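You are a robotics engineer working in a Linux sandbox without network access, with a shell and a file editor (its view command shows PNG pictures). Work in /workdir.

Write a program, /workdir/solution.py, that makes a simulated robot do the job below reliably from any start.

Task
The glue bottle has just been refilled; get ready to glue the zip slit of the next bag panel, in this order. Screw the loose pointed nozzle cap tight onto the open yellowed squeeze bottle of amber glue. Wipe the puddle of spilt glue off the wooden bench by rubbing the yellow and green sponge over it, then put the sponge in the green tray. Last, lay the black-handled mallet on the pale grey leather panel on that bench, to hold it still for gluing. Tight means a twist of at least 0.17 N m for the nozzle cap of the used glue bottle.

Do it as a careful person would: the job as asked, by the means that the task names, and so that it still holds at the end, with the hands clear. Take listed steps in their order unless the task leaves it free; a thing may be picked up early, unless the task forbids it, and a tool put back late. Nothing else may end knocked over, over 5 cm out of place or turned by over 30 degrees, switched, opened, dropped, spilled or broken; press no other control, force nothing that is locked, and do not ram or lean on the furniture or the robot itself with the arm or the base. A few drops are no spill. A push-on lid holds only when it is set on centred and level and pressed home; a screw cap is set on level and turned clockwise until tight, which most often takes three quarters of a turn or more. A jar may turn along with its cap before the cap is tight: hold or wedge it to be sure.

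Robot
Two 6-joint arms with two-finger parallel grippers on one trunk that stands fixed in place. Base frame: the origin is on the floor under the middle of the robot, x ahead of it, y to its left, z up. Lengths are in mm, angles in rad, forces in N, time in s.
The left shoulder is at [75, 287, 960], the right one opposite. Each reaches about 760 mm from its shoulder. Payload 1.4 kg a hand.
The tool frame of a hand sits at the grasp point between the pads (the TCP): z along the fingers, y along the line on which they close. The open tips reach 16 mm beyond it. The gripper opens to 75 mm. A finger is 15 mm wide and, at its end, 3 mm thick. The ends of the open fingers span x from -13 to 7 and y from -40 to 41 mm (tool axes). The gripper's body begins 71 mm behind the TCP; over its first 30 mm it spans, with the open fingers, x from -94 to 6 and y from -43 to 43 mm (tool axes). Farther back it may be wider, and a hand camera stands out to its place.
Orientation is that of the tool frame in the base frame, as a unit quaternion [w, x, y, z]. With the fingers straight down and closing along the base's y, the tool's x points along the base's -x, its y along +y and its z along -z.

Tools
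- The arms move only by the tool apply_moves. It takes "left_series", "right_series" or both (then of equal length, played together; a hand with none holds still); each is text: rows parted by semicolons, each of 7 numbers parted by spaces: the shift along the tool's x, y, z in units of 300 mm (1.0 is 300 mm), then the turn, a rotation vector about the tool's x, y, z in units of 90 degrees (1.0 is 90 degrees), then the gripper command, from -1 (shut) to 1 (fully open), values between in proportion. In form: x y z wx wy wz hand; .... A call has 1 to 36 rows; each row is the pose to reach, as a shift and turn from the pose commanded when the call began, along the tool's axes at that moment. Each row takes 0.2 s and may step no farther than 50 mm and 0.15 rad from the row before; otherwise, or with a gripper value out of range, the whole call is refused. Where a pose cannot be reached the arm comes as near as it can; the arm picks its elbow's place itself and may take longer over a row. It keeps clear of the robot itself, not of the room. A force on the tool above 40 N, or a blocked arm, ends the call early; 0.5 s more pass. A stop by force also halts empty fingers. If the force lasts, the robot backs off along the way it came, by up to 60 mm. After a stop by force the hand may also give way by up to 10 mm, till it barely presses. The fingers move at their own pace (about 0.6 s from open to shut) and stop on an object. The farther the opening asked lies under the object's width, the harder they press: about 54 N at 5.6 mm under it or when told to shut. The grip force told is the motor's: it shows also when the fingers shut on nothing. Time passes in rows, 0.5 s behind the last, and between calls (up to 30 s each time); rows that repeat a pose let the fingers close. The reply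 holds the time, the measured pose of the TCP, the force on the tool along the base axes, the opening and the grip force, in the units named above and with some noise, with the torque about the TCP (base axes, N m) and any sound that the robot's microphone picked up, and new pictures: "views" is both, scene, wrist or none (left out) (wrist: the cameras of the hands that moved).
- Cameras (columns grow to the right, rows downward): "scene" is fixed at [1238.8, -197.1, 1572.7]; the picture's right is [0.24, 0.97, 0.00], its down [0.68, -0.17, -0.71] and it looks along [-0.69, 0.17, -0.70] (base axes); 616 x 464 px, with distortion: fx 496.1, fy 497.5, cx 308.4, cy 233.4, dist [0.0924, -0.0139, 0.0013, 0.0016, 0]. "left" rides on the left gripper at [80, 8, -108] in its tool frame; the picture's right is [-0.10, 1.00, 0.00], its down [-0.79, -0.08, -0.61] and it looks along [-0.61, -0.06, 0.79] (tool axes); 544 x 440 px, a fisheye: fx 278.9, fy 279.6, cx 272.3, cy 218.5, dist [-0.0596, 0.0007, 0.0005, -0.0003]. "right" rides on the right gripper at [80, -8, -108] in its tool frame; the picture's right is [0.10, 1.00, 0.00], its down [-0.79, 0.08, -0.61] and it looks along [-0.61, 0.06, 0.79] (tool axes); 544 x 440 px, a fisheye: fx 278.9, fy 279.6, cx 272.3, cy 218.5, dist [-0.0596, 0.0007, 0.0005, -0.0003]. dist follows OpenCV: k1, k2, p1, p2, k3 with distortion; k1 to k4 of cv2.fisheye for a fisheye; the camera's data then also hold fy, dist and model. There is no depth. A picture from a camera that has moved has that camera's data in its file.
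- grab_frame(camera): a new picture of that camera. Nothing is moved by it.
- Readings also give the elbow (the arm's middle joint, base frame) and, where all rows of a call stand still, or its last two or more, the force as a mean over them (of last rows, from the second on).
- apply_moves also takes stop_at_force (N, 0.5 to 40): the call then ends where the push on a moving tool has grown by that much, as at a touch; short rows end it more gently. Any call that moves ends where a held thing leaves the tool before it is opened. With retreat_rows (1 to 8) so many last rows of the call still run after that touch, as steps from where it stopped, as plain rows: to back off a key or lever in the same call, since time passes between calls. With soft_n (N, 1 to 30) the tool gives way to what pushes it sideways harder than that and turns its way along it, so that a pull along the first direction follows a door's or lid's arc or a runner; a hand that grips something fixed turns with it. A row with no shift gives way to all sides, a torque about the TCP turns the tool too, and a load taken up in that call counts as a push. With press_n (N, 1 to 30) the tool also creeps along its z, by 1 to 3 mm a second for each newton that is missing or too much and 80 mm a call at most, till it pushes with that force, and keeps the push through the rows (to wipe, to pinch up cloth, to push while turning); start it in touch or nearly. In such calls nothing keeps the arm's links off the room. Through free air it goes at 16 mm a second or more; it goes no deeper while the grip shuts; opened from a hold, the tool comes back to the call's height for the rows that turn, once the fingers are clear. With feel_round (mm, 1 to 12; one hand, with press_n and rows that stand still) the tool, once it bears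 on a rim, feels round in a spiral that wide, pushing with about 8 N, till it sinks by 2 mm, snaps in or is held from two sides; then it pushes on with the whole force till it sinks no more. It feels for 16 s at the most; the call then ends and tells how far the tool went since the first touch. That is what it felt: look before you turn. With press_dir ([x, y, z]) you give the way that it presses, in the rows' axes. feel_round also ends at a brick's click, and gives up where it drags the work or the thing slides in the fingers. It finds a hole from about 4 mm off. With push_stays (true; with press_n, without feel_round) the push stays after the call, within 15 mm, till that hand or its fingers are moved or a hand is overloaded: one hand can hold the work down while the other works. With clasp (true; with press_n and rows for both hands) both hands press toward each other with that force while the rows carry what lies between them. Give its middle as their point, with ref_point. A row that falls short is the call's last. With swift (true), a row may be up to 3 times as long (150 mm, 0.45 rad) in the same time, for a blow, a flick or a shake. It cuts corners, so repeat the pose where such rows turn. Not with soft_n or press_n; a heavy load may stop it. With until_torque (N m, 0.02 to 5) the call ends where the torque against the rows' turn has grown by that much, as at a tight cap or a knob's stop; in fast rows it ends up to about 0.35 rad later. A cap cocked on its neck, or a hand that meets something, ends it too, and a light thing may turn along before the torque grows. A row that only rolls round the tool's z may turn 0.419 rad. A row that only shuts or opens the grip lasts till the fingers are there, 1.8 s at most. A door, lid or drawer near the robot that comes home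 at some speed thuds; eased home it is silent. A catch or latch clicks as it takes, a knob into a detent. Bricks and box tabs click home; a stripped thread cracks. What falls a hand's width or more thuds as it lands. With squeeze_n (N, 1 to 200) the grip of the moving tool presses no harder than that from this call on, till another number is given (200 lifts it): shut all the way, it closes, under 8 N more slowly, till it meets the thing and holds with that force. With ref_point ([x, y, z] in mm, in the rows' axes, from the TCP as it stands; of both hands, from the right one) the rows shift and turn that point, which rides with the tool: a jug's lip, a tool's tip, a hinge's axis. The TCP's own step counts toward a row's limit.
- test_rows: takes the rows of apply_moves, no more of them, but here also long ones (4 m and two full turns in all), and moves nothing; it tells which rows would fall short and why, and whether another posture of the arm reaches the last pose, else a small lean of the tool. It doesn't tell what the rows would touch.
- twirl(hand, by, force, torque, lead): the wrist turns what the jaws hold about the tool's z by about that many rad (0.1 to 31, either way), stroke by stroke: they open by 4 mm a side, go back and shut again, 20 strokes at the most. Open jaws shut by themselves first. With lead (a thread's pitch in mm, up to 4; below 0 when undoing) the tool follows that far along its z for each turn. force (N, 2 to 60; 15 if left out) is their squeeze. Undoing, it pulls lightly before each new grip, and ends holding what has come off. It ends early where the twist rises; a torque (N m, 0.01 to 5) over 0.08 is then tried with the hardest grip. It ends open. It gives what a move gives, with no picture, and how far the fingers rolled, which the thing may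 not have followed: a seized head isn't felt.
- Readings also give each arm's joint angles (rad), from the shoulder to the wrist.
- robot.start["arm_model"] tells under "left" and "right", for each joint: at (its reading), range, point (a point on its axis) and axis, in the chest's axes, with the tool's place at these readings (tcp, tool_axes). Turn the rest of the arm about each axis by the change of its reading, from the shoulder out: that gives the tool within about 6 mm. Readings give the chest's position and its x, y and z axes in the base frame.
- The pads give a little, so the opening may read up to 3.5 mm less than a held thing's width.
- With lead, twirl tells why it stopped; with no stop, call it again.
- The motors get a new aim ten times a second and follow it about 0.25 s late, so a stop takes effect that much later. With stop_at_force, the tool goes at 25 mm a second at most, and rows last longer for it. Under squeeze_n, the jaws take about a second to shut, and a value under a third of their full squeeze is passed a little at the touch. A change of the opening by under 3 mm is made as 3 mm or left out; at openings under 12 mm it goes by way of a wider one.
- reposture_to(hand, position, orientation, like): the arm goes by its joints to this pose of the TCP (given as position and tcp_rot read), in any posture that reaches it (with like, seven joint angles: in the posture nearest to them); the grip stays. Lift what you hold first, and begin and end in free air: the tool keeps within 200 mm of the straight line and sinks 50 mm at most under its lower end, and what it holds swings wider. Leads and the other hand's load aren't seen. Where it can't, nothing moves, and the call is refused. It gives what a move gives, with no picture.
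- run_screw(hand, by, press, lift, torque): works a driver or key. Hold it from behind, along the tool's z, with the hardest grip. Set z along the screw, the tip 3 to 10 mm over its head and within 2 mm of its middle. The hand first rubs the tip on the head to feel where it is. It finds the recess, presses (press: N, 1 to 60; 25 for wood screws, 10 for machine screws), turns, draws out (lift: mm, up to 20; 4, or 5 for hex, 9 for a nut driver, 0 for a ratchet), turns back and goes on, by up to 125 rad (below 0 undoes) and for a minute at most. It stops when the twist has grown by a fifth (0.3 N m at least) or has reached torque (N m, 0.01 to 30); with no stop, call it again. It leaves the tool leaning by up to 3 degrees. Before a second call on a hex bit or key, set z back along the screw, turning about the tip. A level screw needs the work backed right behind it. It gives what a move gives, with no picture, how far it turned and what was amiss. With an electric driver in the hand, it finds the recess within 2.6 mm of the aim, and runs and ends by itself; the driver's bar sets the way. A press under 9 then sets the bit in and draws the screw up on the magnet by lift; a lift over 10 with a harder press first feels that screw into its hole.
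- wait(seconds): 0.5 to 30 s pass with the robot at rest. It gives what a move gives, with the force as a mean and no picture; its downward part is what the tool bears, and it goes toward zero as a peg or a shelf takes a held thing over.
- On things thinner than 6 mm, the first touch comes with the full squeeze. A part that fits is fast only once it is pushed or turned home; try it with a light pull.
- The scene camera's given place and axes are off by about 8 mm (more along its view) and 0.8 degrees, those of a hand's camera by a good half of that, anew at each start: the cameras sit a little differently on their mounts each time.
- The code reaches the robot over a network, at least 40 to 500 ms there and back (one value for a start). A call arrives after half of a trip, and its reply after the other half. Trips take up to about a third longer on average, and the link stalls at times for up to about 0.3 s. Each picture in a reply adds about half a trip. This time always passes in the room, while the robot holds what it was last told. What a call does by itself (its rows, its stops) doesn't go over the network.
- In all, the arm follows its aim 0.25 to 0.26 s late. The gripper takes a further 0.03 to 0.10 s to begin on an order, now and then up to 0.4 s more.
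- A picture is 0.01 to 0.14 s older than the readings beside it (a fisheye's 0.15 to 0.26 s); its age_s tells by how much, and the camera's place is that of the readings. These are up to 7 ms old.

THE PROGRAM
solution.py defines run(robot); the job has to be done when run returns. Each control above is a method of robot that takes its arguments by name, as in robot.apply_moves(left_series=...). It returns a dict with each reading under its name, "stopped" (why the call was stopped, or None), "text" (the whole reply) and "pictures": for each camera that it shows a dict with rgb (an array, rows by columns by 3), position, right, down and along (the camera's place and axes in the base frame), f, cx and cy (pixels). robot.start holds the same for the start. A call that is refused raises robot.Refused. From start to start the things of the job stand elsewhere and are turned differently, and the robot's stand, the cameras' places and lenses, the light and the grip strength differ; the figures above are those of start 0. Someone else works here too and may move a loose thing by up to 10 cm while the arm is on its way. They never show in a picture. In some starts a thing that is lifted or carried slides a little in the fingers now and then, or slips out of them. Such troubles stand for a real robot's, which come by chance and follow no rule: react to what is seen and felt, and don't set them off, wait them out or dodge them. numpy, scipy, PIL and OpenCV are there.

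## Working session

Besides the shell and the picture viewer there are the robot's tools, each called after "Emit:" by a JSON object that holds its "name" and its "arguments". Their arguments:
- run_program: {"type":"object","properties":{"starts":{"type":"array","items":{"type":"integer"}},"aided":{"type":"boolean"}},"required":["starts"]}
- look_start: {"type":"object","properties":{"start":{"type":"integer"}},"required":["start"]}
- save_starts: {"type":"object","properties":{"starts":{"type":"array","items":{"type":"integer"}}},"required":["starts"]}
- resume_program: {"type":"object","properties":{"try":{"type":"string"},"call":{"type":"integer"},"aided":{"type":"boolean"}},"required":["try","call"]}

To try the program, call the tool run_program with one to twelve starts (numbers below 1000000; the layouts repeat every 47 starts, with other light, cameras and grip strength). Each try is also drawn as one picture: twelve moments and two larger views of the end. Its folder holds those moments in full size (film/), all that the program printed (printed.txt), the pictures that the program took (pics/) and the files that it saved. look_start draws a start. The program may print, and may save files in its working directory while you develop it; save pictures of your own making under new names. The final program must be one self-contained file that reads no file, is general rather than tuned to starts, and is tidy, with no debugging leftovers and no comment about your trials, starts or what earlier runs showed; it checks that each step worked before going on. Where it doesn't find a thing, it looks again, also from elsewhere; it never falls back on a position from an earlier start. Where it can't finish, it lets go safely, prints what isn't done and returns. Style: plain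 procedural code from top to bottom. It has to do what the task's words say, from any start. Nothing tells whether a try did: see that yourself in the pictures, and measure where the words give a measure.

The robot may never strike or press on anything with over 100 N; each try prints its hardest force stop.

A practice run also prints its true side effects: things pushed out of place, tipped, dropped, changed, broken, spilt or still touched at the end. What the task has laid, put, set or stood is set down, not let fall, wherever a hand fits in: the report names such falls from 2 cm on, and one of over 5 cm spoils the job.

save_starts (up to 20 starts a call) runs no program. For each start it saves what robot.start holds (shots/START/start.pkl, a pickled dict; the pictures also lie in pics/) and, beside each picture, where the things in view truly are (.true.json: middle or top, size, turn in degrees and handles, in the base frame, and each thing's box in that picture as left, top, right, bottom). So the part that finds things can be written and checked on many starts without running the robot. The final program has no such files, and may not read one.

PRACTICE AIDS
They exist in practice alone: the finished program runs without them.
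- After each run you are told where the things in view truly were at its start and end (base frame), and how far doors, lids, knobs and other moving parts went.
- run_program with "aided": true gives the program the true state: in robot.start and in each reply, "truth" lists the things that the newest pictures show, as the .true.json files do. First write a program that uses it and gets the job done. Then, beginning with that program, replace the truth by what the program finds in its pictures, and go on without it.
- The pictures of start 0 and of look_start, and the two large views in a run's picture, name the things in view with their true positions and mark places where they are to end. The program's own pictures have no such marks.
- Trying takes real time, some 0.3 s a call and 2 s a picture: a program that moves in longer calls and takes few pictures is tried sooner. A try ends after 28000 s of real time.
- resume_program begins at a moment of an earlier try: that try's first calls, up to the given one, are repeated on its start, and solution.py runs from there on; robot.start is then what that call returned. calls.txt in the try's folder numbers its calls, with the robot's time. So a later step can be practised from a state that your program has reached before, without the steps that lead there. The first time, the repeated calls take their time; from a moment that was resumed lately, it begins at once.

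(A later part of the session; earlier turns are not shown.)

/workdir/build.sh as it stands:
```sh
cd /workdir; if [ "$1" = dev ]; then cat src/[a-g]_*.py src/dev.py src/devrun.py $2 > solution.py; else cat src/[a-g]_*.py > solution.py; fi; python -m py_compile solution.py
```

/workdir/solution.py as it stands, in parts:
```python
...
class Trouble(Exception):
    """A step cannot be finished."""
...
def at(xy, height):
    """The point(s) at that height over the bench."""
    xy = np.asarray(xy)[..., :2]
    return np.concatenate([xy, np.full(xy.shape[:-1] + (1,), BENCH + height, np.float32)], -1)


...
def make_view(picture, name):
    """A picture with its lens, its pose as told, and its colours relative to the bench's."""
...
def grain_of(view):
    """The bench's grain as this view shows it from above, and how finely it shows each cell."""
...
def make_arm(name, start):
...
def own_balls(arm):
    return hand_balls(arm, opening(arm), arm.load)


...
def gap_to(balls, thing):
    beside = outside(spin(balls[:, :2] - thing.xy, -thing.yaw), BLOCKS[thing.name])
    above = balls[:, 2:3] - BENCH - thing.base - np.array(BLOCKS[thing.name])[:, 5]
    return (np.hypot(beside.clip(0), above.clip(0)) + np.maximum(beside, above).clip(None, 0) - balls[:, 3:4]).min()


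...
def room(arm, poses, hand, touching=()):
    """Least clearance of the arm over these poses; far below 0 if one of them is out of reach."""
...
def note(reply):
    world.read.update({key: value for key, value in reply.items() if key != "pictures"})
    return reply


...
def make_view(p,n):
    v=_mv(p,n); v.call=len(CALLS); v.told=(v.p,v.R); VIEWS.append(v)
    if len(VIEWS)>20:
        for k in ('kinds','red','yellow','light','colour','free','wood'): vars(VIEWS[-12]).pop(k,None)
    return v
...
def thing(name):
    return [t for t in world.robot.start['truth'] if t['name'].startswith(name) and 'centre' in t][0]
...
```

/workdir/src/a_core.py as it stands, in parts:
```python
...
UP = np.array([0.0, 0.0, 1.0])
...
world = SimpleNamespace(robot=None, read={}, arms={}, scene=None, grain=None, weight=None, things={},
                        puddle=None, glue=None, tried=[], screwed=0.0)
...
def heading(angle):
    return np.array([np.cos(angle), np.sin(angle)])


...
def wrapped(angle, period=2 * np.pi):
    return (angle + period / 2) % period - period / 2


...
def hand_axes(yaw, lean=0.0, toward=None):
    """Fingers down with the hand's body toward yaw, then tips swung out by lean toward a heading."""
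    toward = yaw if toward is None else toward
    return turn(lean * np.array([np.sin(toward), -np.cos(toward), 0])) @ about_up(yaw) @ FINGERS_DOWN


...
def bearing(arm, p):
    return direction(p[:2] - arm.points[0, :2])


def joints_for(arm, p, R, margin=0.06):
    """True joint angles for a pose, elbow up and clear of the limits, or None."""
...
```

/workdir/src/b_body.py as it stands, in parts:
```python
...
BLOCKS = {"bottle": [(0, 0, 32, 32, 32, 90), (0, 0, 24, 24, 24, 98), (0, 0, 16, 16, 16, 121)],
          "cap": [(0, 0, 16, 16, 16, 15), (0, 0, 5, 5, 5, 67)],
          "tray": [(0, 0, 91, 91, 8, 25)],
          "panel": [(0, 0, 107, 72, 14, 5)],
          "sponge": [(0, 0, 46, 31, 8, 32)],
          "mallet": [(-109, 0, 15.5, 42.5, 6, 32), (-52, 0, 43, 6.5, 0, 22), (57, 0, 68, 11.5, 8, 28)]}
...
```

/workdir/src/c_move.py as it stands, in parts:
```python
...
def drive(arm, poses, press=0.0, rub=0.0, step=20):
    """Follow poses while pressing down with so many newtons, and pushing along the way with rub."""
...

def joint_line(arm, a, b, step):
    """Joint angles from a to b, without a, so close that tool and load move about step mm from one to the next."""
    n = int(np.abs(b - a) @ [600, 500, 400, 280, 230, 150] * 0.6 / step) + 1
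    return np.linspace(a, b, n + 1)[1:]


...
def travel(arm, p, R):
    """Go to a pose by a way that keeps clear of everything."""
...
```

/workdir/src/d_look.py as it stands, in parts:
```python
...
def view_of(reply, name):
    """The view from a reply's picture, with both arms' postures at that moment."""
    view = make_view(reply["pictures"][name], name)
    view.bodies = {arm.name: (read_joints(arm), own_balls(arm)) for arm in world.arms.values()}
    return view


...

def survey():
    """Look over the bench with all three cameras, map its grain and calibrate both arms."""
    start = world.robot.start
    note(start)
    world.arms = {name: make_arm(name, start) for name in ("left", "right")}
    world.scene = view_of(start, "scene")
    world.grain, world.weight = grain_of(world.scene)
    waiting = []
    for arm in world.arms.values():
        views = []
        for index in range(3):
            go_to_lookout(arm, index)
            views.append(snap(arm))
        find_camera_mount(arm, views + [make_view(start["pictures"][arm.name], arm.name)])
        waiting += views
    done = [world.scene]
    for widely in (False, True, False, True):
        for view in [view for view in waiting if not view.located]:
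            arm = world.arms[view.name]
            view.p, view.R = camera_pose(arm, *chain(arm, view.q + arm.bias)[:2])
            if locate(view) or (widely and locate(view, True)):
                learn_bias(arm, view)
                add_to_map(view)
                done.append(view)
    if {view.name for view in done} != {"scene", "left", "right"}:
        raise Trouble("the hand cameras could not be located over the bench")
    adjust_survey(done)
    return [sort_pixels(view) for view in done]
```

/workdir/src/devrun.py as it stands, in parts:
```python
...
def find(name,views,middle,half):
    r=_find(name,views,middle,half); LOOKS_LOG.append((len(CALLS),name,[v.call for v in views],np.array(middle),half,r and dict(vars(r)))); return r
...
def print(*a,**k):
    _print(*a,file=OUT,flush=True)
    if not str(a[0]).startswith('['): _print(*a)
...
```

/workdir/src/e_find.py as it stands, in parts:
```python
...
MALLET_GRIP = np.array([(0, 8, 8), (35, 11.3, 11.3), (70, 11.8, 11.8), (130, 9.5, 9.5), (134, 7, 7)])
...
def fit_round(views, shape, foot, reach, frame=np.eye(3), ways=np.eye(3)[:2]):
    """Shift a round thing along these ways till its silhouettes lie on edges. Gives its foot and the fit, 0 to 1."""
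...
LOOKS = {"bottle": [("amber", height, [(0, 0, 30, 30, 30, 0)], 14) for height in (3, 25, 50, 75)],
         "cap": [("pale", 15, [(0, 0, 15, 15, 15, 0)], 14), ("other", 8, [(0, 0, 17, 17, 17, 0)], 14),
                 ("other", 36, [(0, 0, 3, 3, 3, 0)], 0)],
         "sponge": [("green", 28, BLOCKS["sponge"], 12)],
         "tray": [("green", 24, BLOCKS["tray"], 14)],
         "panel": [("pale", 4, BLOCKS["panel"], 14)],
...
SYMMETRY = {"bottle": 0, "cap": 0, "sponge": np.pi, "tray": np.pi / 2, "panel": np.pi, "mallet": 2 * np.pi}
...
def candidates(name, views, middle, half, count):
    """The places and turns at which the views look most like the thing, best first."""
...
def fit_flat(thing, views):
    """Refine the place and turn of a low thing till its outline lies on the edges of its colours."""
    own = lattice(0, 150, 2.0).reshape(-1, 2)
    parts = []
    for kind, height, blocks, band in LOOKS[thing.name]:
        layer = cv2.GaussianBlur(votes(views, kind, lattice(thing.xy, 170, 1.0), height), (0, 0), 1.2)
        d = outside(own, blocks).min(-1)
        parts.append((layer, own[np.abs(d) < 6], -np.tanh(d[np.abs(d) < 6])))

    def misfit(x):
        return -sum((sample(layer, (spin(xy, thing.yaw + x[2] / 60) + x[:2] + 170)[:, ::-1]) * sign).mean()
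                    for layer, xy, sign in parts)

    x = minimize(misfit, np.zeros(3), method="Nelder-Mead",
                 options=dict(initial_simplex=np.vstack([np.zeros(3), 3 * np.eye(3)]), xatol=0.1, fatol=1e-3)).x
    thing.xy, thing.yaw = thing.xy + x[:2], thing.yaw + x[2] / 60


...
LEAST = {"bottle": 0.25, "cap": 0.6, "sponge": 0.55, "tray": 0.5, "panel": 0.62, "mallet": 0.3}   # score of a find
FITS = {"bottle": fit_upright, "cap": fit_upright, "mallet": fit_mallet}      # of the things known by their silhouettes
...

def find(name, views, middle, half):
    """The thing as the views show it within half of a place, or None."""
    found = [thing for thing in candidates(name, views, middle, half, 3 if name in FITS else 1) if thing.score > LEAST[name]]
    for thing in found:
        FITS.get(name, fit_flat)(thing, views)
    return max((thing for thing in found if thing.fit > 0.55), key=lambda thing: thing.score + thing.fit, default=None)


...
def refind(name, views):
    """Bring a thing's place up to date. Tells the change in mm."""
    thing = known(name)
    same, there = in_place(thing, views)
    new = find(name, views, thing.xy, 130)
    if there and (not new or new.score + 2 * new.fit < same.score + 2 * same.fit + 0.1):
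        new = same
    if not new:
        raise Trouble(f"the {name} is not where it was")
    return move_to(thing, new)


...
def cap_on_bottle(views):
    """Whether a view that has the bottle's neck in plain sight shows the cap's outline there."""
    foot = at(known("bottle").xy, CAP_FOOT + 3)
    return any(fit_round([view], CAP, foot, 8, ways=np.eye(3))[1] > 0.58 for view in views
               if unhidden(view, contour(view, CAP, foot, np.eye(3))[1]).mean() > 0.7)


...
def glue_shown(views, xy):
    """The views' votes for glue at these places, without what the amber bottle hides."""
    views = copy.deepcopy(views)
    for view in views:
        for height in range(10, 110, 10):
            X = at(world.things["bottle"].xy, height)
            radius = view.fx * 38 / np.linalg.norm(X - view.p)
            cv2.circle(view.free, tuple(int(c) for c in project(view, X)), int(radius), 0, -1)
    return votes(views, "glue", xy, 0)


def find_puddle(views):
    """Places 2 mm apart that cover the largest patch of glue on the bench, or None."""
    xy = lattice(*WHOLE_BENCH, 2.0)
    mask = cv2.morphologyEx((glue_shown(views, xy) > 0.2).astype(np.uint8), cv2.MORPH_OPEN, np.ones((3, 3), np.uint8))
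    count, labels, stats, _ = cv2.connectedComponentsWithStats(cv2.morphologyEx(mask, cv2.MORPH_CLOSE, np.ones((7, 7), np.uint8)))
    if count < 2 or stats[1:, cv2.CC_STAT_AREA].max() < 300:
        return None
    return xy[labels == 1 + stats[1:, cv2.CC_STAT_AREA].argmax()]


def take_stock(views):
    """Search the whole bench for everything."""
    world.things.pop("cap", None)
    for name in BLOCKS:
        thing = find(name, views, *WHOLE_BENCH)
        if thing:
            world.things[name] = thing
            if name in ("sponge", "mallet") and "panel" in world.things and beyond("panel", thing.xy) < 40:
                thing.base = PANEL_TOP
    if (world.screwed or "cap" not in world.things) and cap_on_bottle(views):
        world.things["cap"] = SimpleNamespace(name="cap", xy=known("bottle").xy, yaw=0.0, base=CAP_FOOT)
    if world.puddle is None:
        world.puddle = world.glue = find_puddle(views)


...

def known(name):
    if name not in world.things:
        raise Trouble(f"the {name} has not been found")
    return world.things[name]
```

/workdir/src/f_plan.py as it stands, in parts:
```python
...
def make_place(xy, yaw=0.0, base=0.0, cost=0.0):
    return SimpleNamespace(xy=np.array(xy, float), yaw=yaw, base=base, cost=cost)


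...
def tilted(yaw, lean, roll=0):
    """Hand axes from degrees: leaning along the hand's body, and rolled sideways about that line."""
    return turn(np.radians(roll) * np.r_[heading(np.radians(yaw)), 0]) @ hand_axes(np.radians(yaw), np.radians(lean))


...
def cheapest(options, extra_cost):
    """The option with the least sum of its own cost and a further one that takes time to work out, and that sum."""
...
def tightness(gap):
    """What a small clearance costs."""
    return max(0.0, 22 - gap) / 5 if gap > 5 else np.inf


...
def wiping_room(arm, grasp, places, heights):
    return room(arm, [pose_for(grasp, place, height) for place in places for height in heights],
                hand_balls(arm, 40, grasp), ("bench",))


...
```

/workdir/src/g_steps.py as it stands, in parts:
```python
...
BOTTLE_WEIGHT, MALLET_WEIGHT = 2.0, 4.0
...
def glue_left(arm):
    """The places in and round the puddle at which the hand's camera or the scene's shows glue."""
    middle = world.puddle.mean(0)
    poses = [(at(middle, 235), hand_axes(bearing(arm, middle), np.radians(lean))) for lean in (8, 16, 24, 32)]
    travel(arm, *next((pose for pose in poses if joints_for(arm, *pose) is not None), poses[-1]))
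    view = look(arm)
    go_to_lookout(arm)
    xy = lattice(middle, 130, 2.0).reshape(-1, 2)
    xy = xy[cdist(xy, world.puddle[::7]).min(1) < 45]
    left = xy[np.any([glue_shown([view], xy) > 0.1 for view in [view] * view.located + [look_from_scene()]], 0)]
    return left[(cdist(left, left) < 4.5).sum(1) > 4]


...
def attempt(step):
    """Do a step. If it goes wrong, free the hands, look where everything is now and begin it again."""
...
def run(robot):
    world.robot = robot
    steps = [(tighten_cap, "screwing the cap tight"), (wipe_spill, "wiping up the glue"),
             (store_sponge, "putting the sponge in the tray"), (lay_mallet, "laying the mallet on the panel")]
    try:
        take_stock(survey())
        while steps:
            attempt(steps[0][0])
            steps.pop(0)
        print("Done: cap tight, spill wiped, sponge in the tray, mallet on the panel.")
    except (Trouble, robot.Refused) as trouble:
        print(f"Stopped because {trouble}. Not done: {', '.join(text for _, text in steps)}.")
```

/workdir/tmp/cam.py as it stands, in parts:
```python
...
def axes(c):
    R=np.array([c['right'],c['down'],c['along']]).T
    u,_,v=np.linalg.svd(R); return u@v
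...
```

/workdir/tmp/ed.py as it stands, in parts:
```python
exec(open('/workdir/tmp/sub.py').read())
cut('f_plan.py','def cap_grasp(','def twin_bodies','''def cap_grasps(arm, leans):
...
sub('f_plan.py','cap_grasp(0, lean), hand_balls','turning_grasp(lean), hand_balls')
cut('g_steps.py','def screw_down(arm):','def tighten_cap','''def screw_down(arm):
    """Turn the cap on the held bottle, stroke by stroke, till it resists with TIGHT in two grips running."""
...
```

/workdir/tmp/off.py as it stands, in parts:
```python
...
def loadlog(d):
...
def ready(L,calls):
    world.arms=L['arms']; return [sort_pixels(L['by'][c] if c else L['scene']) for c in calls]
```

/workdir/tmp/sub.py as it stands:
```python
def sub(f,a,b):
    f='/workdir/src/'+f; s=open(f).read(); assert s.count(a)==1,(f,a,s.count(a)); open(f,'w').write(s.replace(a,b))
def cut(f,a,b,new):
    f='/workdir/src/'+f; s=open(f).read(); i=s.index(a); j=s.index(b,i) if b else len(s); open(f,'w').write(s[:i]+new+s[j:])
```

```bash
cd /workdir; cat tmp/off.py; cat tmp/t41.py | head -30
```

```text
import pickle,sys,glob,numpy as np,cv2
np.set_printoptions(precision=2,suppress=True,linewidth=170)
for f in sorted(glob.glob('/workdir/src/[a-g]_*.py')): exec(compile(open(f).read(),f,'exec'))
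def loadlog(d):
    L=pickle.load(open(f'/workdir/runs/{d}/log.pkl','rb')); V=[]
    for v in L['views']:
        pic=dict(rgb=v['rgb'],position=v['p'],right=v['R'][:,0],down=v['R'][:,1],along=v['R'][:,2],f=v['fx'],fy=v['fy'],cx=v['cx'],cy=v['cy'],dist=v['dist'],model='fisheye' if v['fisheye'] else 'radial')
        w=make_view(pic,v['name'])
        for k in v:
            if k!='rgb': setattr(w,k,v[k])
        V.append(w)
    L['V']=V; L['by']={v.call:v for v in V if v.call>0}; L['scene']=[v for v in V if v.name=='scene'][0]
    return L
def ring(xy,r,h,n=60):
    a=np.linspace(0,2*np.pi,n); return at(np.asarray(xy)+r*np.c_[np.cos(a),np.sin(a)],h)
def crop(v,X,half,size=450,curves=(),gain=1):
    c=project(v,np.array(X,float)); s=size/(2*half)
    M=np.array([[s,0,size/2-s*c[0]],[0,s,size/2-s*c[1]]],np.float32)
    im=cv2.warpAffine(v.rgb[:,:,::-1].copy(),M,(size,size),flags=cv2.INTER_CUBIC)
    if gain!=1: im=np.clip((im.astype(np.float32)-np.median(im,(0,1)))*gain+128,0,255).astype(np.uint8)
    for cu in curves:
        for u in project(v,cu)@M[:,:2].T+M[:,2]: cv2.circle(im,(int(u[0]*8),int(u[1]*8)),8,(255,0,0),-1,cv2.LINE_AA,3)
    cv2.putText(im,f'{v.name} {v.call}',(4,14),0,0.5,(0,0,255),1)
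    return im
def grid(ims,n,f='/workdir/tmp/m.png'):
    ims=list(ims)
    while len(ims)%n: ims.append(ims[0]*0)
    cv2.imwrite(f,np.vstack([np.hstack(ims[i:i+n]) for i in range(0,len(ims),n)]))
def truth(L,name):
    return [t for t in L['start']['truth'] if t['name'].startswith(name) and 'centre' in t][0]
def state(L,call):
    world.read.update(L['start'])
    for c in L['calls'][:call]: world.read.update(c[2])
    world.arms=L['arms']
def bodies(L):
    for v in L['V']:
        if not hasattr(v,'bodies'):
            state(L,v.call); v.bodies={a.name:(read_joints(a),hand_balls(a,opening(a))) for a in world.arms.values()}
    state(L,len(L['calls']))
NM=dict(bottle='used',cap='nozz',sponge='spon',tray='tray',panel='top pan',mallet='two')
def true_at(L,call,n):
    for r in [c[2] for c in L['calls'][:call][::-1]]+[L['start']]:
        for t in r.get('truth',[]):
            if t['name'].startswith(NM[n]) and 'centre' in t: return t
def to_map(L):
    P={}
    for c,n,vs,mid,half,r in L['looks']:
        if c==12 and r and n in ('bottle','cap','sponge','tray') and true_at(L,0 if n!='tray' else 12,n): P[n]=(complex(*true_at(L,12,n)['centre'][:2]),complex(*r['xy']))
    a,b=np.array(list(P.values())).T; k=((b-b.mean())@np.conj(a-a.mean()))/(abs(a-a.mean())**2).sum()
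    f=lambda xy:(lambda z:np.array([z.real,z.imag]))(k*(complex(*xy[:2])-a.mean())+b.mean())
    return f,np.angle(k),abs(k)
def ready(L,calls):
    world.arms=L['arms']; return [sort_pixels(L['by'][c] if c else L['scene']) for c in calls]
exec(open('/workdir/tmp/lay.py').read())
for i in eval(sys.argv[1]):
    T=layout(i); T['cap'].xy=T['bottle'].xy; T['cap'].base=106; park(); arm=world.arms['right']; t=time.time()
    if len(sys.argv)>2:
        for n in ('bottle','mallet','panel'): T[n].xy=T[n].xy+[float(sys.argv[2]),0]
    try:
        rests=rests_on_panel()
        U=usable(mallet_lifts(), lambda g: best_rest(arm,g,rests)[1]); t1=time.time()-t; n=0; s=''
        while n<4:
            g,c=cheapest(U,lambda g:pick_cost(arm,g,T['mallet']))
            if c<U[0].cost+5: break
            t2=time.time(); f=best_slide(arm,U,mallet_slides()); n+=1
            if not f: s+=' NOSLIDE'; break
            e=f[1][-1]
            s+=' [s%.0f w%.0f: %s %+.0f n%d %.0fs]'%(f[0].p[0],f[0].width,(e.xy-T['mallet'].xy).round(),np.degrees(e.yaw-T['mallet'].yaw),len(f[1])-1,time.time()-t2)
            T['mallet'].xy,T['mallet'].yaw=e.xy,e.yaw
        g=g or U[0]; r=best_rest(arm,g,rests)[0]
        print(i,len(U),'%.1f %.1f'%(U[0].cost,c),'s%.0f'%g.p[0],'l%.0f r%.0f'%(np.degrees(np.arccos(-g.R[2,2])),np.degrees(g.R[2,1])),spin(r.xy-T['panel'].xy,-T['panel'].yaw).round(),'%.0f'%np.degrees(wrapped(r.yaw-T['panel'].yaw)),'o%.0f'%overhang(r),s,flush=True)
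    except Trouble as e: print(i,e)
```

```bash
cd /workdir; cat > tmp/t105.py <<'EOF'
exec(open('/workdir/tmp/off.py').read())
import gc
ONE=[("green", 24, BLOCKS["tray"], 14)]; TWO=[("green", h, BLOCKS["tray"], 14) for h in (1,24)]
for d in sys.argv[1:]:
    L=loadlog(d); world.read.update(L['start'])
    T=[x for x in L['looks'] if x[1]=='tray']
    sets=[T[0][2]]+[x[2] for x in T[1:] if x[0]>200][:3]
    out=[]
    for calls in sets:
        V=ready(L,calls); row=[]
        for look in (ONE,TWO):
            LOOKS['tray']=look; t=find('tray',V,T[0][5]['xy'],130)
            row.append('-' if t is None else '%s %.0f s%.2f'%((t.xy-T[0][5]['xy']).round(0),np.degrees(wrapped(t.yaw-T[0][5]['yaw'],np.pi/2)),t.score))
        out.append(' / '.join(row))
    print(d,' || '.join(out),flush=True); del L,V; gc.collect()
EOF
python tmp/t105.py 046_start325 046_start297 046_start299 046_start315 046_start323 045_start324 045_start326 045_start327 045_start390 044_start340
```

```text
Traceback (most recent call last):
  File "/workdir/tmp/t105.py", line 10, in <module>
    V=ready(L,calls); row=[]
  File "<string>", line 53, in ready
  File "/workdir/src/e_find.py", line 98, in sort_pixels
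    q, hand = view.bodies[arm.name]
              ^^^^^^^^^^^
AttributeError: 'types.SimpleNamespace' object has no attribute 'bodies'
```

```bash
cd /workdir; sed -i "s/L\['by'\]={v.call:v for v in V if v.call>0}/L['by']={v.call:v for v in V if v.call>0 and hasattr(v,'bodies')}/" tmp/off.py; python tmp/t105.py 046_start325 046_start297 046_start299 046_start315 046_start323 045_start324 045_start326 045_start327 045_start390 044_start340
```

```text
046_start325 [-0. -0.] -0 s0.83 / [1. 0.] -0 s0.71 || [18. -5.] 2 s0.67 / [18. -5.] 1 s0.54 || [2. 1.] 1 s0.69 / [2. 1.] 0 s0.65
046_start297 [0. 0.] 0 s0.85 / [1. 1.] -0 s0.68 || [ 9. -2.] -0 s0.73 / [ 8. -2.] 0 s0.64 || [2. 1.] -0 s0.75 / [7. 0.] 0 s0.57 || [0. 0.] -0 s0.80 / [1. 1.] 0 s0.63
046_start299 [ 0. -0.] -0 s0.83 / [-0.  1.] -0 s0.68 || [9. 4.] -0 s0.77 / [0. 1.] 0 s0.60 || [2. 2.] 0 s0.78 / [2. 1.] -0 s0.63 || [-0. -0.] -0 s0.77 / [-0.  1.] -0 s0.62
046_start315 [-0. -0.] -0 s0.86 / [-0.  0.] 0 s0.71 || [ 3. -0.] -0 s0.70 / [-1.  6.] 2 s0.60 || [3. 1.] 0 s0.79 / [0. 5.] 1 s0.71 || - / -
046_start323 [-0. -0.] 0 s0.85 / [2. 0.] 0 s0.72 || [1. 0.] 0 s0.68 / [0. 1.] 1 s0.50 || [1. 0.] -0 s0.73 / [2. 1.] 0 s0.61 || [  6. -11.] 3 s0.51 / -
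045_start324 [-0. -0.] -0 s0.82 / [-0.  0.] 0 s0.69 || [3. 1.] -0 s0.73 / [3. 4.] 1 s0.65
045_start326 [-0. -0.] 0 s0.89 / [ 1. -1.] 0 s0.76 || [1. 1.] 0 s0.84 / [ 3. -1.] 0 s0.73
045_start327 [-0.  0.] 0 s0.86 / [ 1. -1.] -0 s0.71 || [2. 0.] 1 s0.85 / [3. 1.] 0 s0.74
045_start390 [0. 0.] 0 s0.79 / [-0.  1.] 0 s0.70 || [ 4. -1.] -0 s0.84 / [3. 0.] -0 s0.77
044_start340 [-0. -0.] -0 s0.84 / [0. 1.] -0 s0.66 || [-1.  1.] -0 s0.75 / [6. 3.] 0 s0.58
```

```bash
cd /workdir; cat > tmp/e1.py <<'EOF'
exec(open('/workdir/tmp/sub.py').read())
sub('e_find.py','''    new = find(name, views, thing.xy, 130)
    if there and (not new or new.score + 2 * new.fit < same.score + 2 * same.fit + 0.1):
''','''    new, margin = find(name, views, thing.xy, 130), 0.1 if name in FITS else 0.02
    if there and (not new or new.score + 2 * new.fit < same.score + 2 * same.fit + margin):
''')
sub('e_find.py','''            X = at(world.things["bottle"].xy, height)''','''            X = at(known("bottle").xy, height)''')
cut('e_find.py','''

def known(name):''',None,'')
sub('e_find.py','''def find(name, views, middle, half):''','''def known(name):
    if name not in world.things:
        raise Trouble(f"the {name} has not been found")
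    return world.things[name]


def find(name, views, middle, half):''')
sub('e_find.py','''    if (world.screwed or "cap" not in world.things) and cap_on_bottle(views):''','''    if "bottle" not in world.things:
        return
    if (world.screwed or "cap" not in world.things) and cap_on_bottle(views):''')
sub('d_look.py','''def survey():
    """Look over the bench with all three cameras, map its grain and calibrate both arms."""
    start = world.robot.start
    note(start)
    world.arms = {name: make_arm(name, start) for name in ("left", "right")}
    world.scene = view_of(start, "scene")
    world.grain, world.weight = grain_of(world.scene)
''','''def set_up(robot):
    world.robot = robot
    note(robot.start)
    world.arms = {name: make_arm(name, robot.start) for name in ("left", "right")}
    world.scene = view_of(robot.start, "scene")


def survey():
    """Look over the bench with all three cameras, map its grain and calibrate both arms."""
    world.grain, world.weight = grain_of(world.scene)
''')
sub('d_look.py','''make_view(start["pictures"][arm.name], arm.name)''','''make_view(world.robot.start["pictures"][arm.name], arm.name)''')
sub('g_steps.py','''    world.robot = robot
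    steps = [(tighten_cap''','''    set_up(robot)
    steps = [(tighten_cap''')
sub('g_steps.py','''        take_stock(survey())
''','''        attempt(lambda: take_stock(survey()))
''')
EOF
python tmp/e1.py; sh build.sh; python -m pyflakes solution.py 2>&1 | head; awk 'length>120{print FILENAME":"FNR": "length}' src/[a-g]_*.py | wc -l; awk 'length>120{print FILENAME":"FNR": "$0}' src/[a-g]_*.py; tail -5 src/e_find.py
```

```text
python3.13: No module named pyflakes
25
src/a_core.py:246:     arm.senses = np.sign(np.r_[axes[0, 2], axes[1:4, 1], axes[4] @ arm.middle_axes[:, 0], axes[5] @ arm.middle_axes[:, 2]])
src/a_core.py:247:     arm.links = np.diff([x - points[0, 0] - 1j * z for x, _, z in (*points[1:4], wrist)], prepend=0)   # in the arm's plane
src/d_look.py:56:     """The pixel of the dark fingertip that points up the picture near a guess; None unless it shows as a clean wedge."""
src/d_look.py:66:     if rows.min() < 8 or widths.min() < -3 or widths.max() > 25 or (np.abs(columns - middle) > depth + 12)[depth < 64].any():
src/d_look.py:74:     Only the fingers are dark in all of its views. If other dark things still cling to them, the hand swings for more views.
src/e_find.py:9: MALLET_HEAD = np.array([(0, 10.5, 10.5), (1.5, 13.3, 13.3), (5, 15, 15), (80, 15, 15), (83.5, 13.3, 13.3), (85, 10.5, 10.5)])
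src/e_find.py:96:     view.free = (np.hypot(columns - view.cx, rows - view.cy) < (view.fx * 0.97 if view.fisheye else 1e4)).astype(np.float32)
src/e_find.py:211:         grip, grip_fit = fit_round(views, MALLET_GRIP, head + 99 * along - 3.5 * up, 16, np.c_[across, up, along], ways[1:])
src/e_find.py:233:     found = [thing for thing in candidates(name, views, middle, half, 3 if name in FITS else 1) if thing.score > LEAST[name]]
src/e_find.py:313:     count, labels, stats, _ = cv2.connectedComponentsWithStats(cv2.morphologyEx(mask, cv2.MORPH_CLOSE, np.ones((7, 7), np.uint8)))
src/f_plan.py:148:     """Places for the sponge that together cover the glue, as far as there is room, and the share of it that they cover."""
src/f_plan.py:167:     """The starting places that cover most of the glue, those nearest the bottle first, and the share that they cover."""
src/f_plan.py:184:     return cheapest(ends, lambda end: tightness(wiping_room(arm, grasp, [make_place((start.xy + end.xy) / 2, end.yaw), end], [0])))[0]
src/f_plan.py:213:     return [make_grasp("mallet", np.array([-109, -24 * side, 15.5]), tilted(90 * side, lean, roll), 54 - abs(roll) / 2, 3,
src/f_plan.py:242:     for skew, along, shift, flip in itertools.product(range(-32, 33, 8), (10, 20, 30, 40), range(-20, 41, 10), (0, np.pi)):
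src/f_plan.py:255:     corners = [(x + u * length, y + v * width) for x, y, length, width, _, _ in BLOCKS[name] for u in (-1, 1) for v in (-1, 1)]
src/f_plan.py:275:         return place if cell == (0, 0, 0) or (x.min() > front and np.abs(y).max() < side and max(map(abs, cell[:2])) < 5) else None
src/g_steps.py:8: TIGHT = 0.28                       # N m beyond the wrist's friction; well over the 0.17 asked for, as readings are noisy
src/g_steps.py:93:     world.things[grasp.name] = SimpleNamespace(name=grasp.name, xy=place.xy, yaw=place.yaw * bool(SYMMETRY[grasp.name]), base=place.base)
src/g_steps.py:200:     """Lower the held cap over the bottle's neck, trying a little aside if it lands on the rim. Tells how high it sits."""
src/g_steps.py:246:     """Grasp the bottle's body from the side. The camera cannot see the bench from there, so it looks from above first."""
src/g_steps.py:254:         poses = [(at(bottle.xy - back * heading(yaw), 190), hand_axes(yaw, np.radians(50))) for back in (150, 190, 230, 270)]
src/g_steps.py:334:     """Set the held bottle a little aside if it stands so close to the glue that the sponge could not get at all of it."""
src/g_steps.py:342:         gaps = [gap_to(foot, thing) for thing in others] + [room(arm, [(p + shift, R)], own_balls(arm), ("bottle", "cap"))]
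src/g_steps.py:345:             drive(arm, [(p + part * shift + height * UP, R) for part, height in ((0, 4), (0, 8), (0.3, 8), (0.7, 8), (1, 8))])
    for arm in world.arms.values():
        for index in range(3):
            go_to_lookout(arm, index)
            views.append(look(arm))
    take_stock([view for view in views if view.located] + [look_from_scene()])
```

```bash
cd /workdir; cat > tmp/e1.py <<'EOF'
exec(open('/workdir/tmp/sub.py').read())
sub('a_core.py','''    arm.senses = np.sign(np.r_[axes[0, 2], axes[1:4, 1], axes[4] @ arm.middle_axes[:, 0], axes[5] @ arm.middle_axes[:, 2]])
    arm.links = np.diff([x - points[0, 0] - 1j * z for x, _, z in (*points[1:4], wrist)], prepend=0)   # in the arm's plane
''','''    in_tool = axes @ arm.middle_axes
    arm.senses = np.sign(np.r_[axes[0, 2], axes[1:4, 1], in_tool[4, 0], in_tool[5, 2]])
    in_arms_plane = [x - points[0, 0] - 1j * z for x, _, z in (*points[1:4], wrist)]
    arm.links = np.diff(in_arms_plane, prepend=0)
''')
sub('d_look.py','''    """The pixel of the dark fingertip that points up the picture near a guess; None unless it shows as a clean wedge."""''',
'''    """The pixel of the dark fingertip that points up the picture near a guess; None unless it is a clean wedge."""''')
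sub('d_look.py','''    if rows.min() < 8 or widths.min() < -3 or widths.max() > 25 or (np.abs(columns - middle) > depth + 12)[depth < 64].any():
''','''    stray = (np.abs(columns - middle) > depth + 12)[depth < 64]
    if rows.min() < 8 or widths.min() < -3 or widths.max() > 25 or stray.any():
''')
sub('d_look.py','''    Only the fingers are dark in all of its views. If other dark things still cling to them, the hand swings for more views.''',
'''    Only the fingers are dark in all of its views. While other dark things cling to them, it swings for more views.''')
sub('e_find.py','''(83.5, 13.3, 13.3), (85, 10.5, 10.5)])''','''(83.5, 13.3, 13.3),
                        (85, 10.5, 10.5)])''')
sub('e_find.py','''    view.free = (np.hypot(columns - view.cx, rows - view.cy) < (view.fx * 0.97 if view.fisheye else 1e4)).astype(np.float32)
''','''    field = view.fx * 0.97 if view.fisheye else np.inf
    view.free = (np.hypot(columns - view.cx, rows - view.cy) < field).astype(np.float32)
''')
sub('e_find.py','''        grip, grip_fit = fit_round(views, MALLET_GRIP, head + 99 * along - 3.5 * up, 16, np.c_[across, up, along], ways[1:])
''','''        grip = head + 99 * along - 3.5 * up
        grip, grip_fit = fit_round(views, MALLET_GRIP, grip, 16, np.c_[across, up, along], ways[1:])
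''')
sub('e_find.py','''    found = [thing for thing in candidates(name, views, middle, half, 3 if name in FITS else 1) if thing.score > LEAST[name]]
''','''    found = candidates(name, views, middle, half, 3 if name in FITS else 1)
    found = [thing for thing in found if thing.score > LEAST[name]]
''')
sub('e_find.py','''    mask = cv2.morphologyEx((glue_shown(views, xy) > 0.2).astype(np.uint8), cv2.MORPH_OPEN, np.ones((3, 3), np.uint8))
    count, labels, stats, _ = cv2.connectedComponentsWithStats(cv2.morphologyEx(mask, cv2.MORPH_CLOSE, np.ones((7, 7), np.uint8)))
''','''    mask = (glue_shown(views, xy) > 0.2).astype(np.uint8)
    mask = cv2.morphologyEx(mask, cv2.MORPH_OPEN, np.ones((3, 3), np.uint8))
    mask = cv2.morphologyEx(mask, cv2.MORPH_CLOSE, np.ones((7, 7), np.uint8))
    count, labels, stats, _ = cv2.connectedComponentsWithStats(mask)
''')
sub('f_plan.py','''    """Places for the sponge that together cover the glue, as far as there is room, and the share of it that they cover."""''',
'''    """Places for the sponge that together cover the glue, as far as there is room, and the share they cover."""''')
sub('f_plan.py','''    """The starting places that cover most of the glue, those nearest the bottle first, and the share that they cover."""''',
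'''    """The starting places that cover most of the glue, those nearest the bottle first, and the share they cover."""''')
sub('f_plan.py','''    return cheapest(ends, lambda end: tightness(wiping_room(arm, grasp, [make_place((start.xy + end.xy) / 2, end.yaw), end], [0])))[0]
''','''
    def way_cost(end):
        return tightness(wiping_room(arm, grasp, [make_place((start.xy + end.xy) / 2, end.yaw), end], [0]))

    return cheapest(ends, way_cost)[0]
''')
sub('f_plan.py','''tilted(90 * side, lean, roll), 54 - abs(roll) / 2, 3,
                       cost + lean / 30 + abs(roll) / 8)''','''tilted(90 * side, lean, roll),
                       54 - abs(roll) / 2, 3, cost + lean / 30 + abs(roll) / 8)''')
sub('f_plan.py','''range(-20, 41, 10), (0, np.pi)):''','''range(-20, 41, 10),
                                                      (0, np.pi)):''')
sub('f_plan.py','''for x, y, length, width, _, _ in BLOCKS[name] for u in (-1, 1) for v in (-1, 1)]''','''for x, y, length, width, _, _ in BLOCKS[name]
               for u in (-1, 1) for v in (-1, 1)]''')
sub('f_plan.py','''        return place if cell == (0, 0, 0) or (x.min() > front and np.abs(y).max() < side and max(map(abs, cell[:2])) < 5) else None
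''','''        allowed = x.min() > front and np.abs(y).max() < side and max(map(abs, cell[:2])) < 5
        return place if allowed or cell == (0, 0, 0) else None
''')
sub('g_steps.py','''# N m beyond the wrist's friction; well over the 0.17 asked for, as readings are noisy''','''# N m beyond the wrist's friction: the 0.17 asked for and a margin for noise''')
sub('g_steps.py','''    world.things[grasp.name] = SimpleNamespace(name=grasp.name, xy=place.xy, yaw=place.yaw * bool(SYMMETRY[grasp.name]), base=place.base)
''','''    yaw = place.yaw if SYMMETRY[grasp.name] else 0.0
    world.things[grasp.name] = SimpleNamespace(name=grasp.name, xy=place.xy, yaw=yaw, base=place.base)
''')
sub('g_steps.py','''    """Lower the held cap over the bottle's neck, trying a little aside if it lands on the rim. Tells how high it sits."""''',
'''    """Lower the held cap over the neck, trying a little aside if it lands on the rim. Tells how high it sits."""''')
sub('g_steps.py','''    """Grasp the bottle's body from the side. The camera cannot see the bench from there, so it looks from above first."""''',
'''    """Grasp the bottle's body from the side. The camera sees no bench from there, so it looks from above first."""''')
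sub('g_steps.py','''        poses = [(at(bottle.xy - back * heading(yaw), 190), hand_axes(yaw, np.radians(50))) for back in (150, 190, 230, 270)]
        travel(arm, *next((pose for pose in poses if joints_for(arm, *pose) is not None), poses[-1]))
''','''        R = hand_axes(yaw, np.radians(50))
        travel_to_first(arm, [(at(bottle.xy - back * heading(yaw), 190), R) for back in (150, 190, 230, 270)])
''')
sub('g_steps.py','''    poses = [(at(middle, 235), hand_axes(bearing(arm, middle), np.radians(lean))) for lean in (8, 16, 24, 32)]
    travel(arm, *next((pose for pose in poses if joints_for(arm, *pose) is not None), poses[-1]))
''','''    yaw = bearing(arm, middle)
    travel_to_first(arm, [(at(middle, 235), hand_axes(yaw, np.radians(lean))) for lean in (8, 16, 24, 32)])
''')
open('/workdir/src/c_move.py','a').write('''

def travel_to_first(arm, poses):
    """Go to the first of these poses that is within reach."""
    travel(arm, *next((pose for pose in poses if joints_for(arm, *pose) is not None), poses[-1]))
''')
sub('g_steps.py','''    """Set the held bottle a little aside if it stands so close to the glue that the sponge could not get at all of it."""''',
'''    """Set the held bottle a little aside if it stands so close to the glue that it is in the sponge's way."""''')
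sub('g_steps.py','''        gaps = [gap_to(foot, thing) for thing in others] + [room(arm, [(p + shift, R)], own_balls(arm), ("bottle", "cap"))]
        if min(gaps) > 8:
            arm.burden = BOTTLE_WEIGHT
            drive(arm, [(p + part * shift + height * UP, R) for part, height in ((0, 4), (0, 8), (0.3, 8), (0.7, 8), (1, 8))])
''','''        hand_gap = room(arm, [(p + shift, R)], own_balls(arm), ("bottle", "cap"))
        if hand_gap > 8 and all(gap_to(foot, thing) > 8 for thing in others):
            arm.burden = BOTTLE_WEIGHT
            drive(arm, [(p + 4 * UP, R)] + [(p + part * shift + 8 * UP, R) for part in (0, 0.3, 0.7, 1)])
''')
EOF
python tmp/e1.py; sh build.sh; awk 'length>120{print FILENAME":"FNR": "$0}' src/[a-g]_*.py; cat > tmp/lint.py <<'EOF'
import ast,re
src=open('/workdir/solution.py').read(); tree=ast.parse(src)
names=[n.id for n in ast.walk(tree) if isinstance(n,ast.Name) and isinstance(n.ctx,ast.Load)]
for n in tree.body:
    if isinstance(n,ast.FunctionDef):
        if n.name not in names and n.name!='run': print('unused function',n.name)
        loads={m.id for m in ast.walk(n) if isinstance(m,ast.Name) and isinstance(m.ctx,ast.Load)}
        st={m.id for m in ast.walk(n) if isinstance(m,ast.Name) and isinstance(m.ctx,ast.Store)}|{a.arg for f in ast.walk(n) if isinstance(f,(ast.FunctionDef,ast.Lambda)) for a in f.args.args}
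        if st-loads-{'_'}: print(n.name,st-loads-{'_'})
    elif isinstance(n,ast.Assign):
        for m in ast.walk(n):
            if isinstance(m,ast.Name) and isinstance(m.ctx,ast.Store) and m.id not in names: print('unused',m.id)
    elif isinstance(n,(ast.Import,ast.ImportFrom)):
        for a in n.names:
            if (a.asname or a.name) not in names: print('unused import',a.name)
import builtins
top={n.name for n in tree.body if isinstance(n,(ast.FunctionDef,ast.ClassDef))}|{m.id for n in tree.body if isinstance(n,ast.Assign) for m in ast.walk(n) if isinstance(m,ast.Name) and isinstance(m.ctx,ast.Store)}|{(a.asname or a.name) for n in tree.body if isinstance(n,(ast.Import,ast.ImportFrom)) for a in n.names}
for n in tree.body:
    if isinstance(n,ast.FunctionDef):
        loc={m.id for m in ast.walk(n) if isinstance(m,ast.Name) and isinstance(m.ctx,ast.Store)}|{f.name for f in ast.walk(n) if isinstance(f,ast.FunctionDef)}|{h.name for h in ast.walk(n) if isinstance(h,ast.ExceptHandler)}
        for f in ast.walk(n):
            if isinstance(f,(ast.FunctionDef,ast.Lambda)): loc|={a.arg for a in f.args.args+[x for x in (f.args.vararg,f.args.kwarg) if x]}
        und={m.id for m in ast.walk(n) if isinstance(m,ast.Name) and isinstance(m.ctx,ast.Load)}-loc-top-set(dir(builtins))
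        if und: print('undefined',n.name,und)
st={m.attr for m in ast.walk(tree) if isinstance(m,ast.Attribute) and isinstance(m.ctx,ast.Store)}|{k.arg for m in ast.walk(tree) if isinstance(m,ast.Call) and getattr(m.func,'id','')=='SimpleNamespace' for k in m.keywords}
ld={m.attr for m in ast.walk(tree) if isinstance(m,ast.Attribute) and isinstance(m.ctx,ast.Load)}
print('attrs never read',st-ld)
EOF
python tmp/lint.py; wc -l solution.py
```

```text
joint_line {'arm'}
fit_flat {'band'}
attrs never read set()
1890 solution.py
```

```bash
cd /workdir; cat > tmp/e1.py <<'EOF'
exec(open('/workdir/tmp/sub.py').read())
sub('e_find.py','''    for kind, height, blocks, band in LOOKS[thing.name]:
        layer = cv2''','''    for kind, height, blocks, _ in LOOKS[thing.name]:
        layer = cv2''')
EOF
python tmp/e1.py; sed -i 's/joint_line(arm, /joint_line(/' src/c_move.py; sh build.sh; python tmp/lint.py; grep -n joint_line solution.py; sh build.sh dev
```

```text
attrs never read set()
501:def joint_line(a, b, step):
519:        path = np.vstack([joint_line(a, b, 14) for a, b in zip([start] + corners, corners)])
537:        aims += [q + give(arm, q) for q in joint_line(a, b, 22 if arm.load else 34)]
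```

Emit:
{"name": "run_program", "arguments": {"starts": [471,472,473,474,475,476]}}

```text
start 471: the program ran to its end; ended at 488 s after 276 calls; force stops 0; side effects: none; picture: runs/047_start471/film.png
truly, at the start (base frame, mm): used glue bottle middle [383.0, -194.0, 819.0], turned 145.0 degrees; sponge middle [437.0, 145.0, 776.0]; tray for finished tags top [510.0, 328.0, 763.0], turned -70.0 degrees; two-faced mallet middle [680.0, -264.0, 772.0], turned 71.0 degrees; top panel of the left pile middle [600.0, 14.0, 763.0], its own corners [[561.0, 129.0, 764.0], [499.0, -53.0, 762.0], [624.0, -96.0, 763.0], [686.0, 86.0, 762.0]], 100% lying open; nozzle cap of the used glue bottle middle [390.0, -310.0, 793.0], turned -90.0 degrees; tray for finished tags middle [510.0, 328.0, 772.0], turned -70.0 degrees
truly, at the end (base frame, mm): used glue bottle middle [381.0, -196.0, 819.0], turned 144.0 degrees; sponge middle [510.0, 326.0, 780.0]; tray for finished tags top [510.0, 328.0, 763.0], turned -70.0 degrees; two-faced mallet middle [590.0, 47.0, 773.0], turned 162.0 degrees; top panel of the left pile middle [602.0, 14.0, 761.0], its own corners [[564.0, 129.0, 761.0], [499.0, -52.0, 761.0], [624.0, -96.0, 761.0], [689.0, 84.0, 761.0]], 100% lying open; tray for finished tags middle [510.0, 328.0, 772.0], turned -70.0 degrees; nozzle cap of the used glue bottle middle [381.0, -196.0, 898.0], turned -151.0 degrees; glue brush middle [435.0, -726.0, 765.0], turned -87.0 degrees; pencil middle [680.0, 410.0, 764.0], turned -80.0 degrees; lid of the glue pot middle [460.0, -800.0, 818.0], turned -90.0 degrees; blunt bone folder middle [720.0, -579.0, 763.0], turned -78.0 degrees; glue pot middle [460.0, -800.0, 791.0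], turned -90.0 degrees; nozzle cap of the new glue bottle middle [600.0, -800.0, 898.0], turned -70.0 degrees; crepe rubber block middle [640.0, -720.0, 769.0], turned -70.0 degrees; pad of work tickets middle [730.0, 235.0, 763.0], turned -84.0 degrees; rubber stamp middle [770.0, 410.0, 799.0], turned -85.0 degrees
Done: cap tight, spill wiped, sponge in the tray, mallet on the panel.

start 472: the program ran to its end; ended at 522 s after 280 calls; force stops 0; side effects: none; picture: runs/047_start472/film.png
truly, at the start (base frame, mm): used glue bottle middle [542.0, -230.0, 819.0], turned 33.0 degrees; sponge middle [535.0, 203.0, 776.0]; tray for finished tags top [561.0, 402.0, 763.0], turned -161.0 degrees; two-faced mallet middle [798.0, -305.0, 772.0], turned 117.0 degrees; top panel of the left pile middle [700.0, 14.0, 763.0], its own corners [[661.0, 128.0, 764.0], [599.0, -53.0, 762.0], [724.0, -96.0, 763.0], [786.0, 86.0, 762.0]], 100% lying open; nozzle cap of the used glue bottle middle [490.0, -310.0, 793.0], turned -90.0 degrees; tray for finished tags middle [561.0, 402.0, 772.0], turned -161.0 degrees
truly, at the end (base frame, mm): used glue bottle middle [541.0, -228.0, 819.0], turned 28.0 degrees; sponge middle [560.0, 399.0, 780.0]; tray for finished tags top [561.0, 402.0, 763.0], turned -161.0 degrees; two-faced mallet middle [690.0, 49.0, 773.0], turned 160.0 degrees; top panel of the left pile middle [702.0, 13.0, 761.0], its own corners [[664.0, 128.0, 761.0], [601.0, -53.0, 761.0], [726.0, -97.0, 761.0], [789.0, 84.0, 761.0]], 100% lying open; nozzle cap of the used glue bottle middle [541.0, -228.0, 898.0], turned 180.0 degrees; tray for finished tags middle [561.0, 402.0, 772.0], turned -161.0 degrees; glue brush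 middle [535.0, -726.0, 765.0], turned -87.0 degrees; lid of the glue pot middle [560.0, -800.0, 818.0], turned -90.0 degrees; glue pot middle [560.0, -800.0, 791.0], turned -90.0 degrees
truly, parts that move: drying fan speed dial turns from 0 (shut) to 120 (open) degrees: 0 at the start, 0 to 0 on the way, 0 at the end
Done: cap tight, spill wiped, sponge in the tray, mallet on the panel.

start 473: the program ran to its end; ended at 490 s after 282 calls; force stops 0; side effects: none; picture: runs/047_start473/film.png
truly, at the start (base frame, mm): used glue bottle middle [403.0, -237.0, 819.0], turned 91.0 degrees; sponge middle [451.0, 107.0, 776.0]; tray for finished tags top [515.0, 328.0, 763.0], turned 165.0 degrees; two-faced mallet middle [691.0, -289.0, 772.0], turned 128.0 degrees; top panel of the left pile middle [650.0, -36.0, 763.0], its own corners [[611.0, 78.0, 764.0], [549.0, -103.0, 762.0], [674.0, -146.0, 763.0], [736.0, 36.0, 762.0]], 100% lying open; nozzle cap of the used glue bottle middle [440.0, -360.0, 793.0], turned -90.0 degrees; tray for finished tags middle [515.0, 328.0, 772.0], turned 165.0 degrees; glue brush middle [485.0, -776.0, 765.0], turned -87.0 degrees
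truly, at the end (base frame, mm): used glue bottle middle [403.0, -237.0, 819.0], turned 90.0 degrees; sponge middle [513.0, 325.0, 780.0]; tray for finished tags top [515.0, 328.0, 763.0], turned 165.0 degrees; two-faced mallet middle [642.0, -2.0, 773.0], turned 161.0 degrees; top panel of the left pile middle [651.0, -36.0, 761.0], its own corners [[612.0, 79.0, 761.0], [549.0, -103.0, 761.0], [675.0, -146.0, 761.0], [737.0, 36.0, 761.0]], 100% lying open; nozzle cap of the used glue bottle middle [403.0, -237.0, 898.0], turned -146.0 degrees; tray for finished tags middle [515.0, 328.0, 772.0], turned 165.0 degrees; glue brush middle [485.0, -776.0, 765.0], turned -87.0 degrees; pencil middle [730.0, 360.0, 764.0], turned -80.0 degrees
truly, parts that move: drying fan speed dial turns from 0 (shut) to 120 (open) degrees: 0 at the start, 0 to 0 on the way, 0 at the end
Done: cap tight, spill wiped, sponge in the tray, mallet on the panel.

start 474: the program ran to its end; ended at 481 s after 233 calls; force stops 0; side effects: sponge was laid on the spill, not wiped over it; picture: runs/047_start474/film.png
truly, at the start (base frame, mm): used glue bottle middle [439.0, -208.0, 819.0], turned -43.0 degrees; sponge middle [604.0, 145.0, 776.0]; tray for finished tags top [524.0, 386.0, 763.0], turned 41.0 degrees; two-faced mallet middle [685.0, -332.0, 772.0], turned 138.0 degrees; top panel of the left pile middle [700.0, -36.0, 763.0], its own corners [[661.0, 78.0, 764.0], [599.0, -103.0, 762.0], [724.0, -146.0, 763.0], [786.0, 36.0, 762.0]], 100% lying open; nozzle cap of the used glue bottle middle [490.0, -360.0, 793.0], turned -90.0 degrees
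truly, at the end (base frame, mm): used glue bottle middle [439.0, -211.0, 819.0], turned -45.0 degrees; sponge middle [604.0, 145.0, 776.0]; tray for finished tags top [524.0, 386.0, 763.0], turned 41.0 degrees; two-faced mallet middle [685.0, -332.0, 772.0], turned 138.0 degrees; top panel of the left pile middle [700.0, -36.0, 763.0], its own corners [[661.0, 78.0, 764.0], [599.0, -103.0, 762.0], [724.0, -146.0, 763.0], [786.0, 36.0, 762.0]], 100% lying open; tray for finished tags middle [524.0, 386.0, 772.0], turned 41.0 degrees; nozzle cap of the used glue bottle middle [439.0, -211.0, 898.0], turned -150.0 degrees; glue brush middle [535.0, -776.0, 765.0], turned -87.0 degrees
the left hand cannot reach [502. -37. 995.]; trying again
the left hand cannot reach [502. -37. 995.]; trying again
the left hand cannot reach [502. -37. 995.]; trying again
the left hand cannot reach [502. -37. 995.]; trying again
the left hand cannot reach [502. -37. 995.]; giving up
Stopped because the left hand cannot reach [502. -37. 995.]. Not done: wiping up the glue, putting the sponge in the tray, laying the mallet on the panel.

start 475: the program ran to its end; ended at 523 s after 307 calls; force stops 0; side effects: none; picture: runs/047_start475/film.png
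truly, at the start (base frame, mm): used glue bottle middle [454.0, -116.0, 819.0], turned -24.0 degrees; sponge middle [416.0, 145.0, 776.0]; tray for finished tags top [595.0, 323.0, 763.0], turned 7.0 degrees; two-faced mallet middle [675.0, -235.0, 772.0], turned 173.0 degrees; top panel of the left pile middle [650.0, 14.0, 763.0], its own corners [[611.0, 128.0, 764.0], [549.0, -53.0, 762.0], [674.0, -96.0, 763.0], [736.0, 86.0, 762.0]], 100% lying open; nozzle cap of the used glue bottle middle [440.0, -310.0, 793.0], turned -90.0 degrees; tray for finished tags middle [595.0, 323.0, 772.0], turned 7.0 degrees
truly, at the end (base frame, mm): used glue bottle middle [451.0, -117.0, 819.0], turned -26.0 degrees; sponge middle [591.0, 321.0, 780.0]; tray for finished tags top [595.0, 323.0, 763.0], turned 7.0 degrees; two-faced mallet middle [641.0, 48.0, 773.0], turned 161.0 degrees; top panel of the left pile middle [650.0, 14.0, 761.0], its own corners [[611.0, 129.0, 761.0], [549.0, -53.0, 761.0], [674.0, -96.0, 761.0], [736.0, 86.0, 761.0]], 100% lying open; tray for finished tags middle [595.0, 323.0, 772.0], turned 7.0 degrees; nozzle cap of the used glue bottle middle [451.0, -117.0, 898.0], turned -141.0 degrees; glue brush middle [485.0, -726.0, 765.0], turned -87.0 degrees; lid of the glue pot middle [510.0, -800.0, 818.0], turned -90.0 degrees; pencil middle [730.0, 410.0, 764.0], turned -80.0 degrees; glue pot middle [510.0, -800.0, 791.0], turned -90.0 degrees; nozzle cap of the new glue bottle middle [650.0, -800.0, 898.0], turned -70.0 degrees
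truly, parts that move: drying fan speed dial turns from 0 (shut) to 120 (open) degrees: 0 at the start, 0 to 0 on the way, 0 at the end
Done: cap tight, spill wiped, sponge in the tray, mallet on the panel.

start 476: the program ran to its end; ended at 597 s after 342 calls; force stops 0; side effects: none; picture: runs/047_start476/film.png
truly, at the start (base frame, mm): used glue bottle middle [482.0, -109.0, 819.0], turned 61.0 degrees; sponge middle [468.0, 143.0, 776.0]; tray for finished tags top [552.0, 323.0, 763.0], turned 99.0 degrees; two-faced mallet middle [624.0, -309.0, 772.0], turned -26.0 degrees; top panel of the left pile middle [700.0, 14.0, 763.0], its own corners [[661.0, 128.0, 764.0], [599.0, -53.0, 762.0], [724.0, -96.0, 763.0], [786.0, 86.0, 762.0]], 100% lying open; nozzle cap of the used glue bottle middle [490.0, -310.0, 793.0], turned -90.0 degrees; tray for finished tags middle [552.0, 323.0, 772.0], turned 99.0 degrees; glue brush middle [535.0, -726.0, 765.0], turned -87.0 degrees
truly, at the end (base frame, mm): used glue bottle middle [477.0, -111.0, 819.0], turned 59.0 degrees; sponge middle [551.0, 321.0, 780.0]; tray for finished tags top [552.0, 323.0, 763.0], turned 99.0 degrees; two-faced mallet middle [689.0, 46.0, 773.0], turned 161.0 degrees; top panel of the left pile middle [700.0, 14.0, 761.0], its own corners [[661.0, 129.0, 761.0], [598.0, -53.0, 761.0], [724.0, -96.0, 761.0], [786.0, 86.0, 761.0]], 100% lying open; tray for finished tags middle [552.0, 323.0, 772.0], turned 99.0 degrees; nozzle cap of the used glue bottle middle [477.0, -111.0, 898.0], turned -153.0 degrees; glue brush middle [535.0, -726.0, 765.0], turned -87.0 degrees; lid of the glue pot middle [560.0, -800.0, 818.0], turned -90.0 degrees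; glue pot middle [560.0, -800.0, 791.0], turned -90.0 degrees
Done: cap tight, spill wiped, sponge in the tray, mallet on the panel.
```

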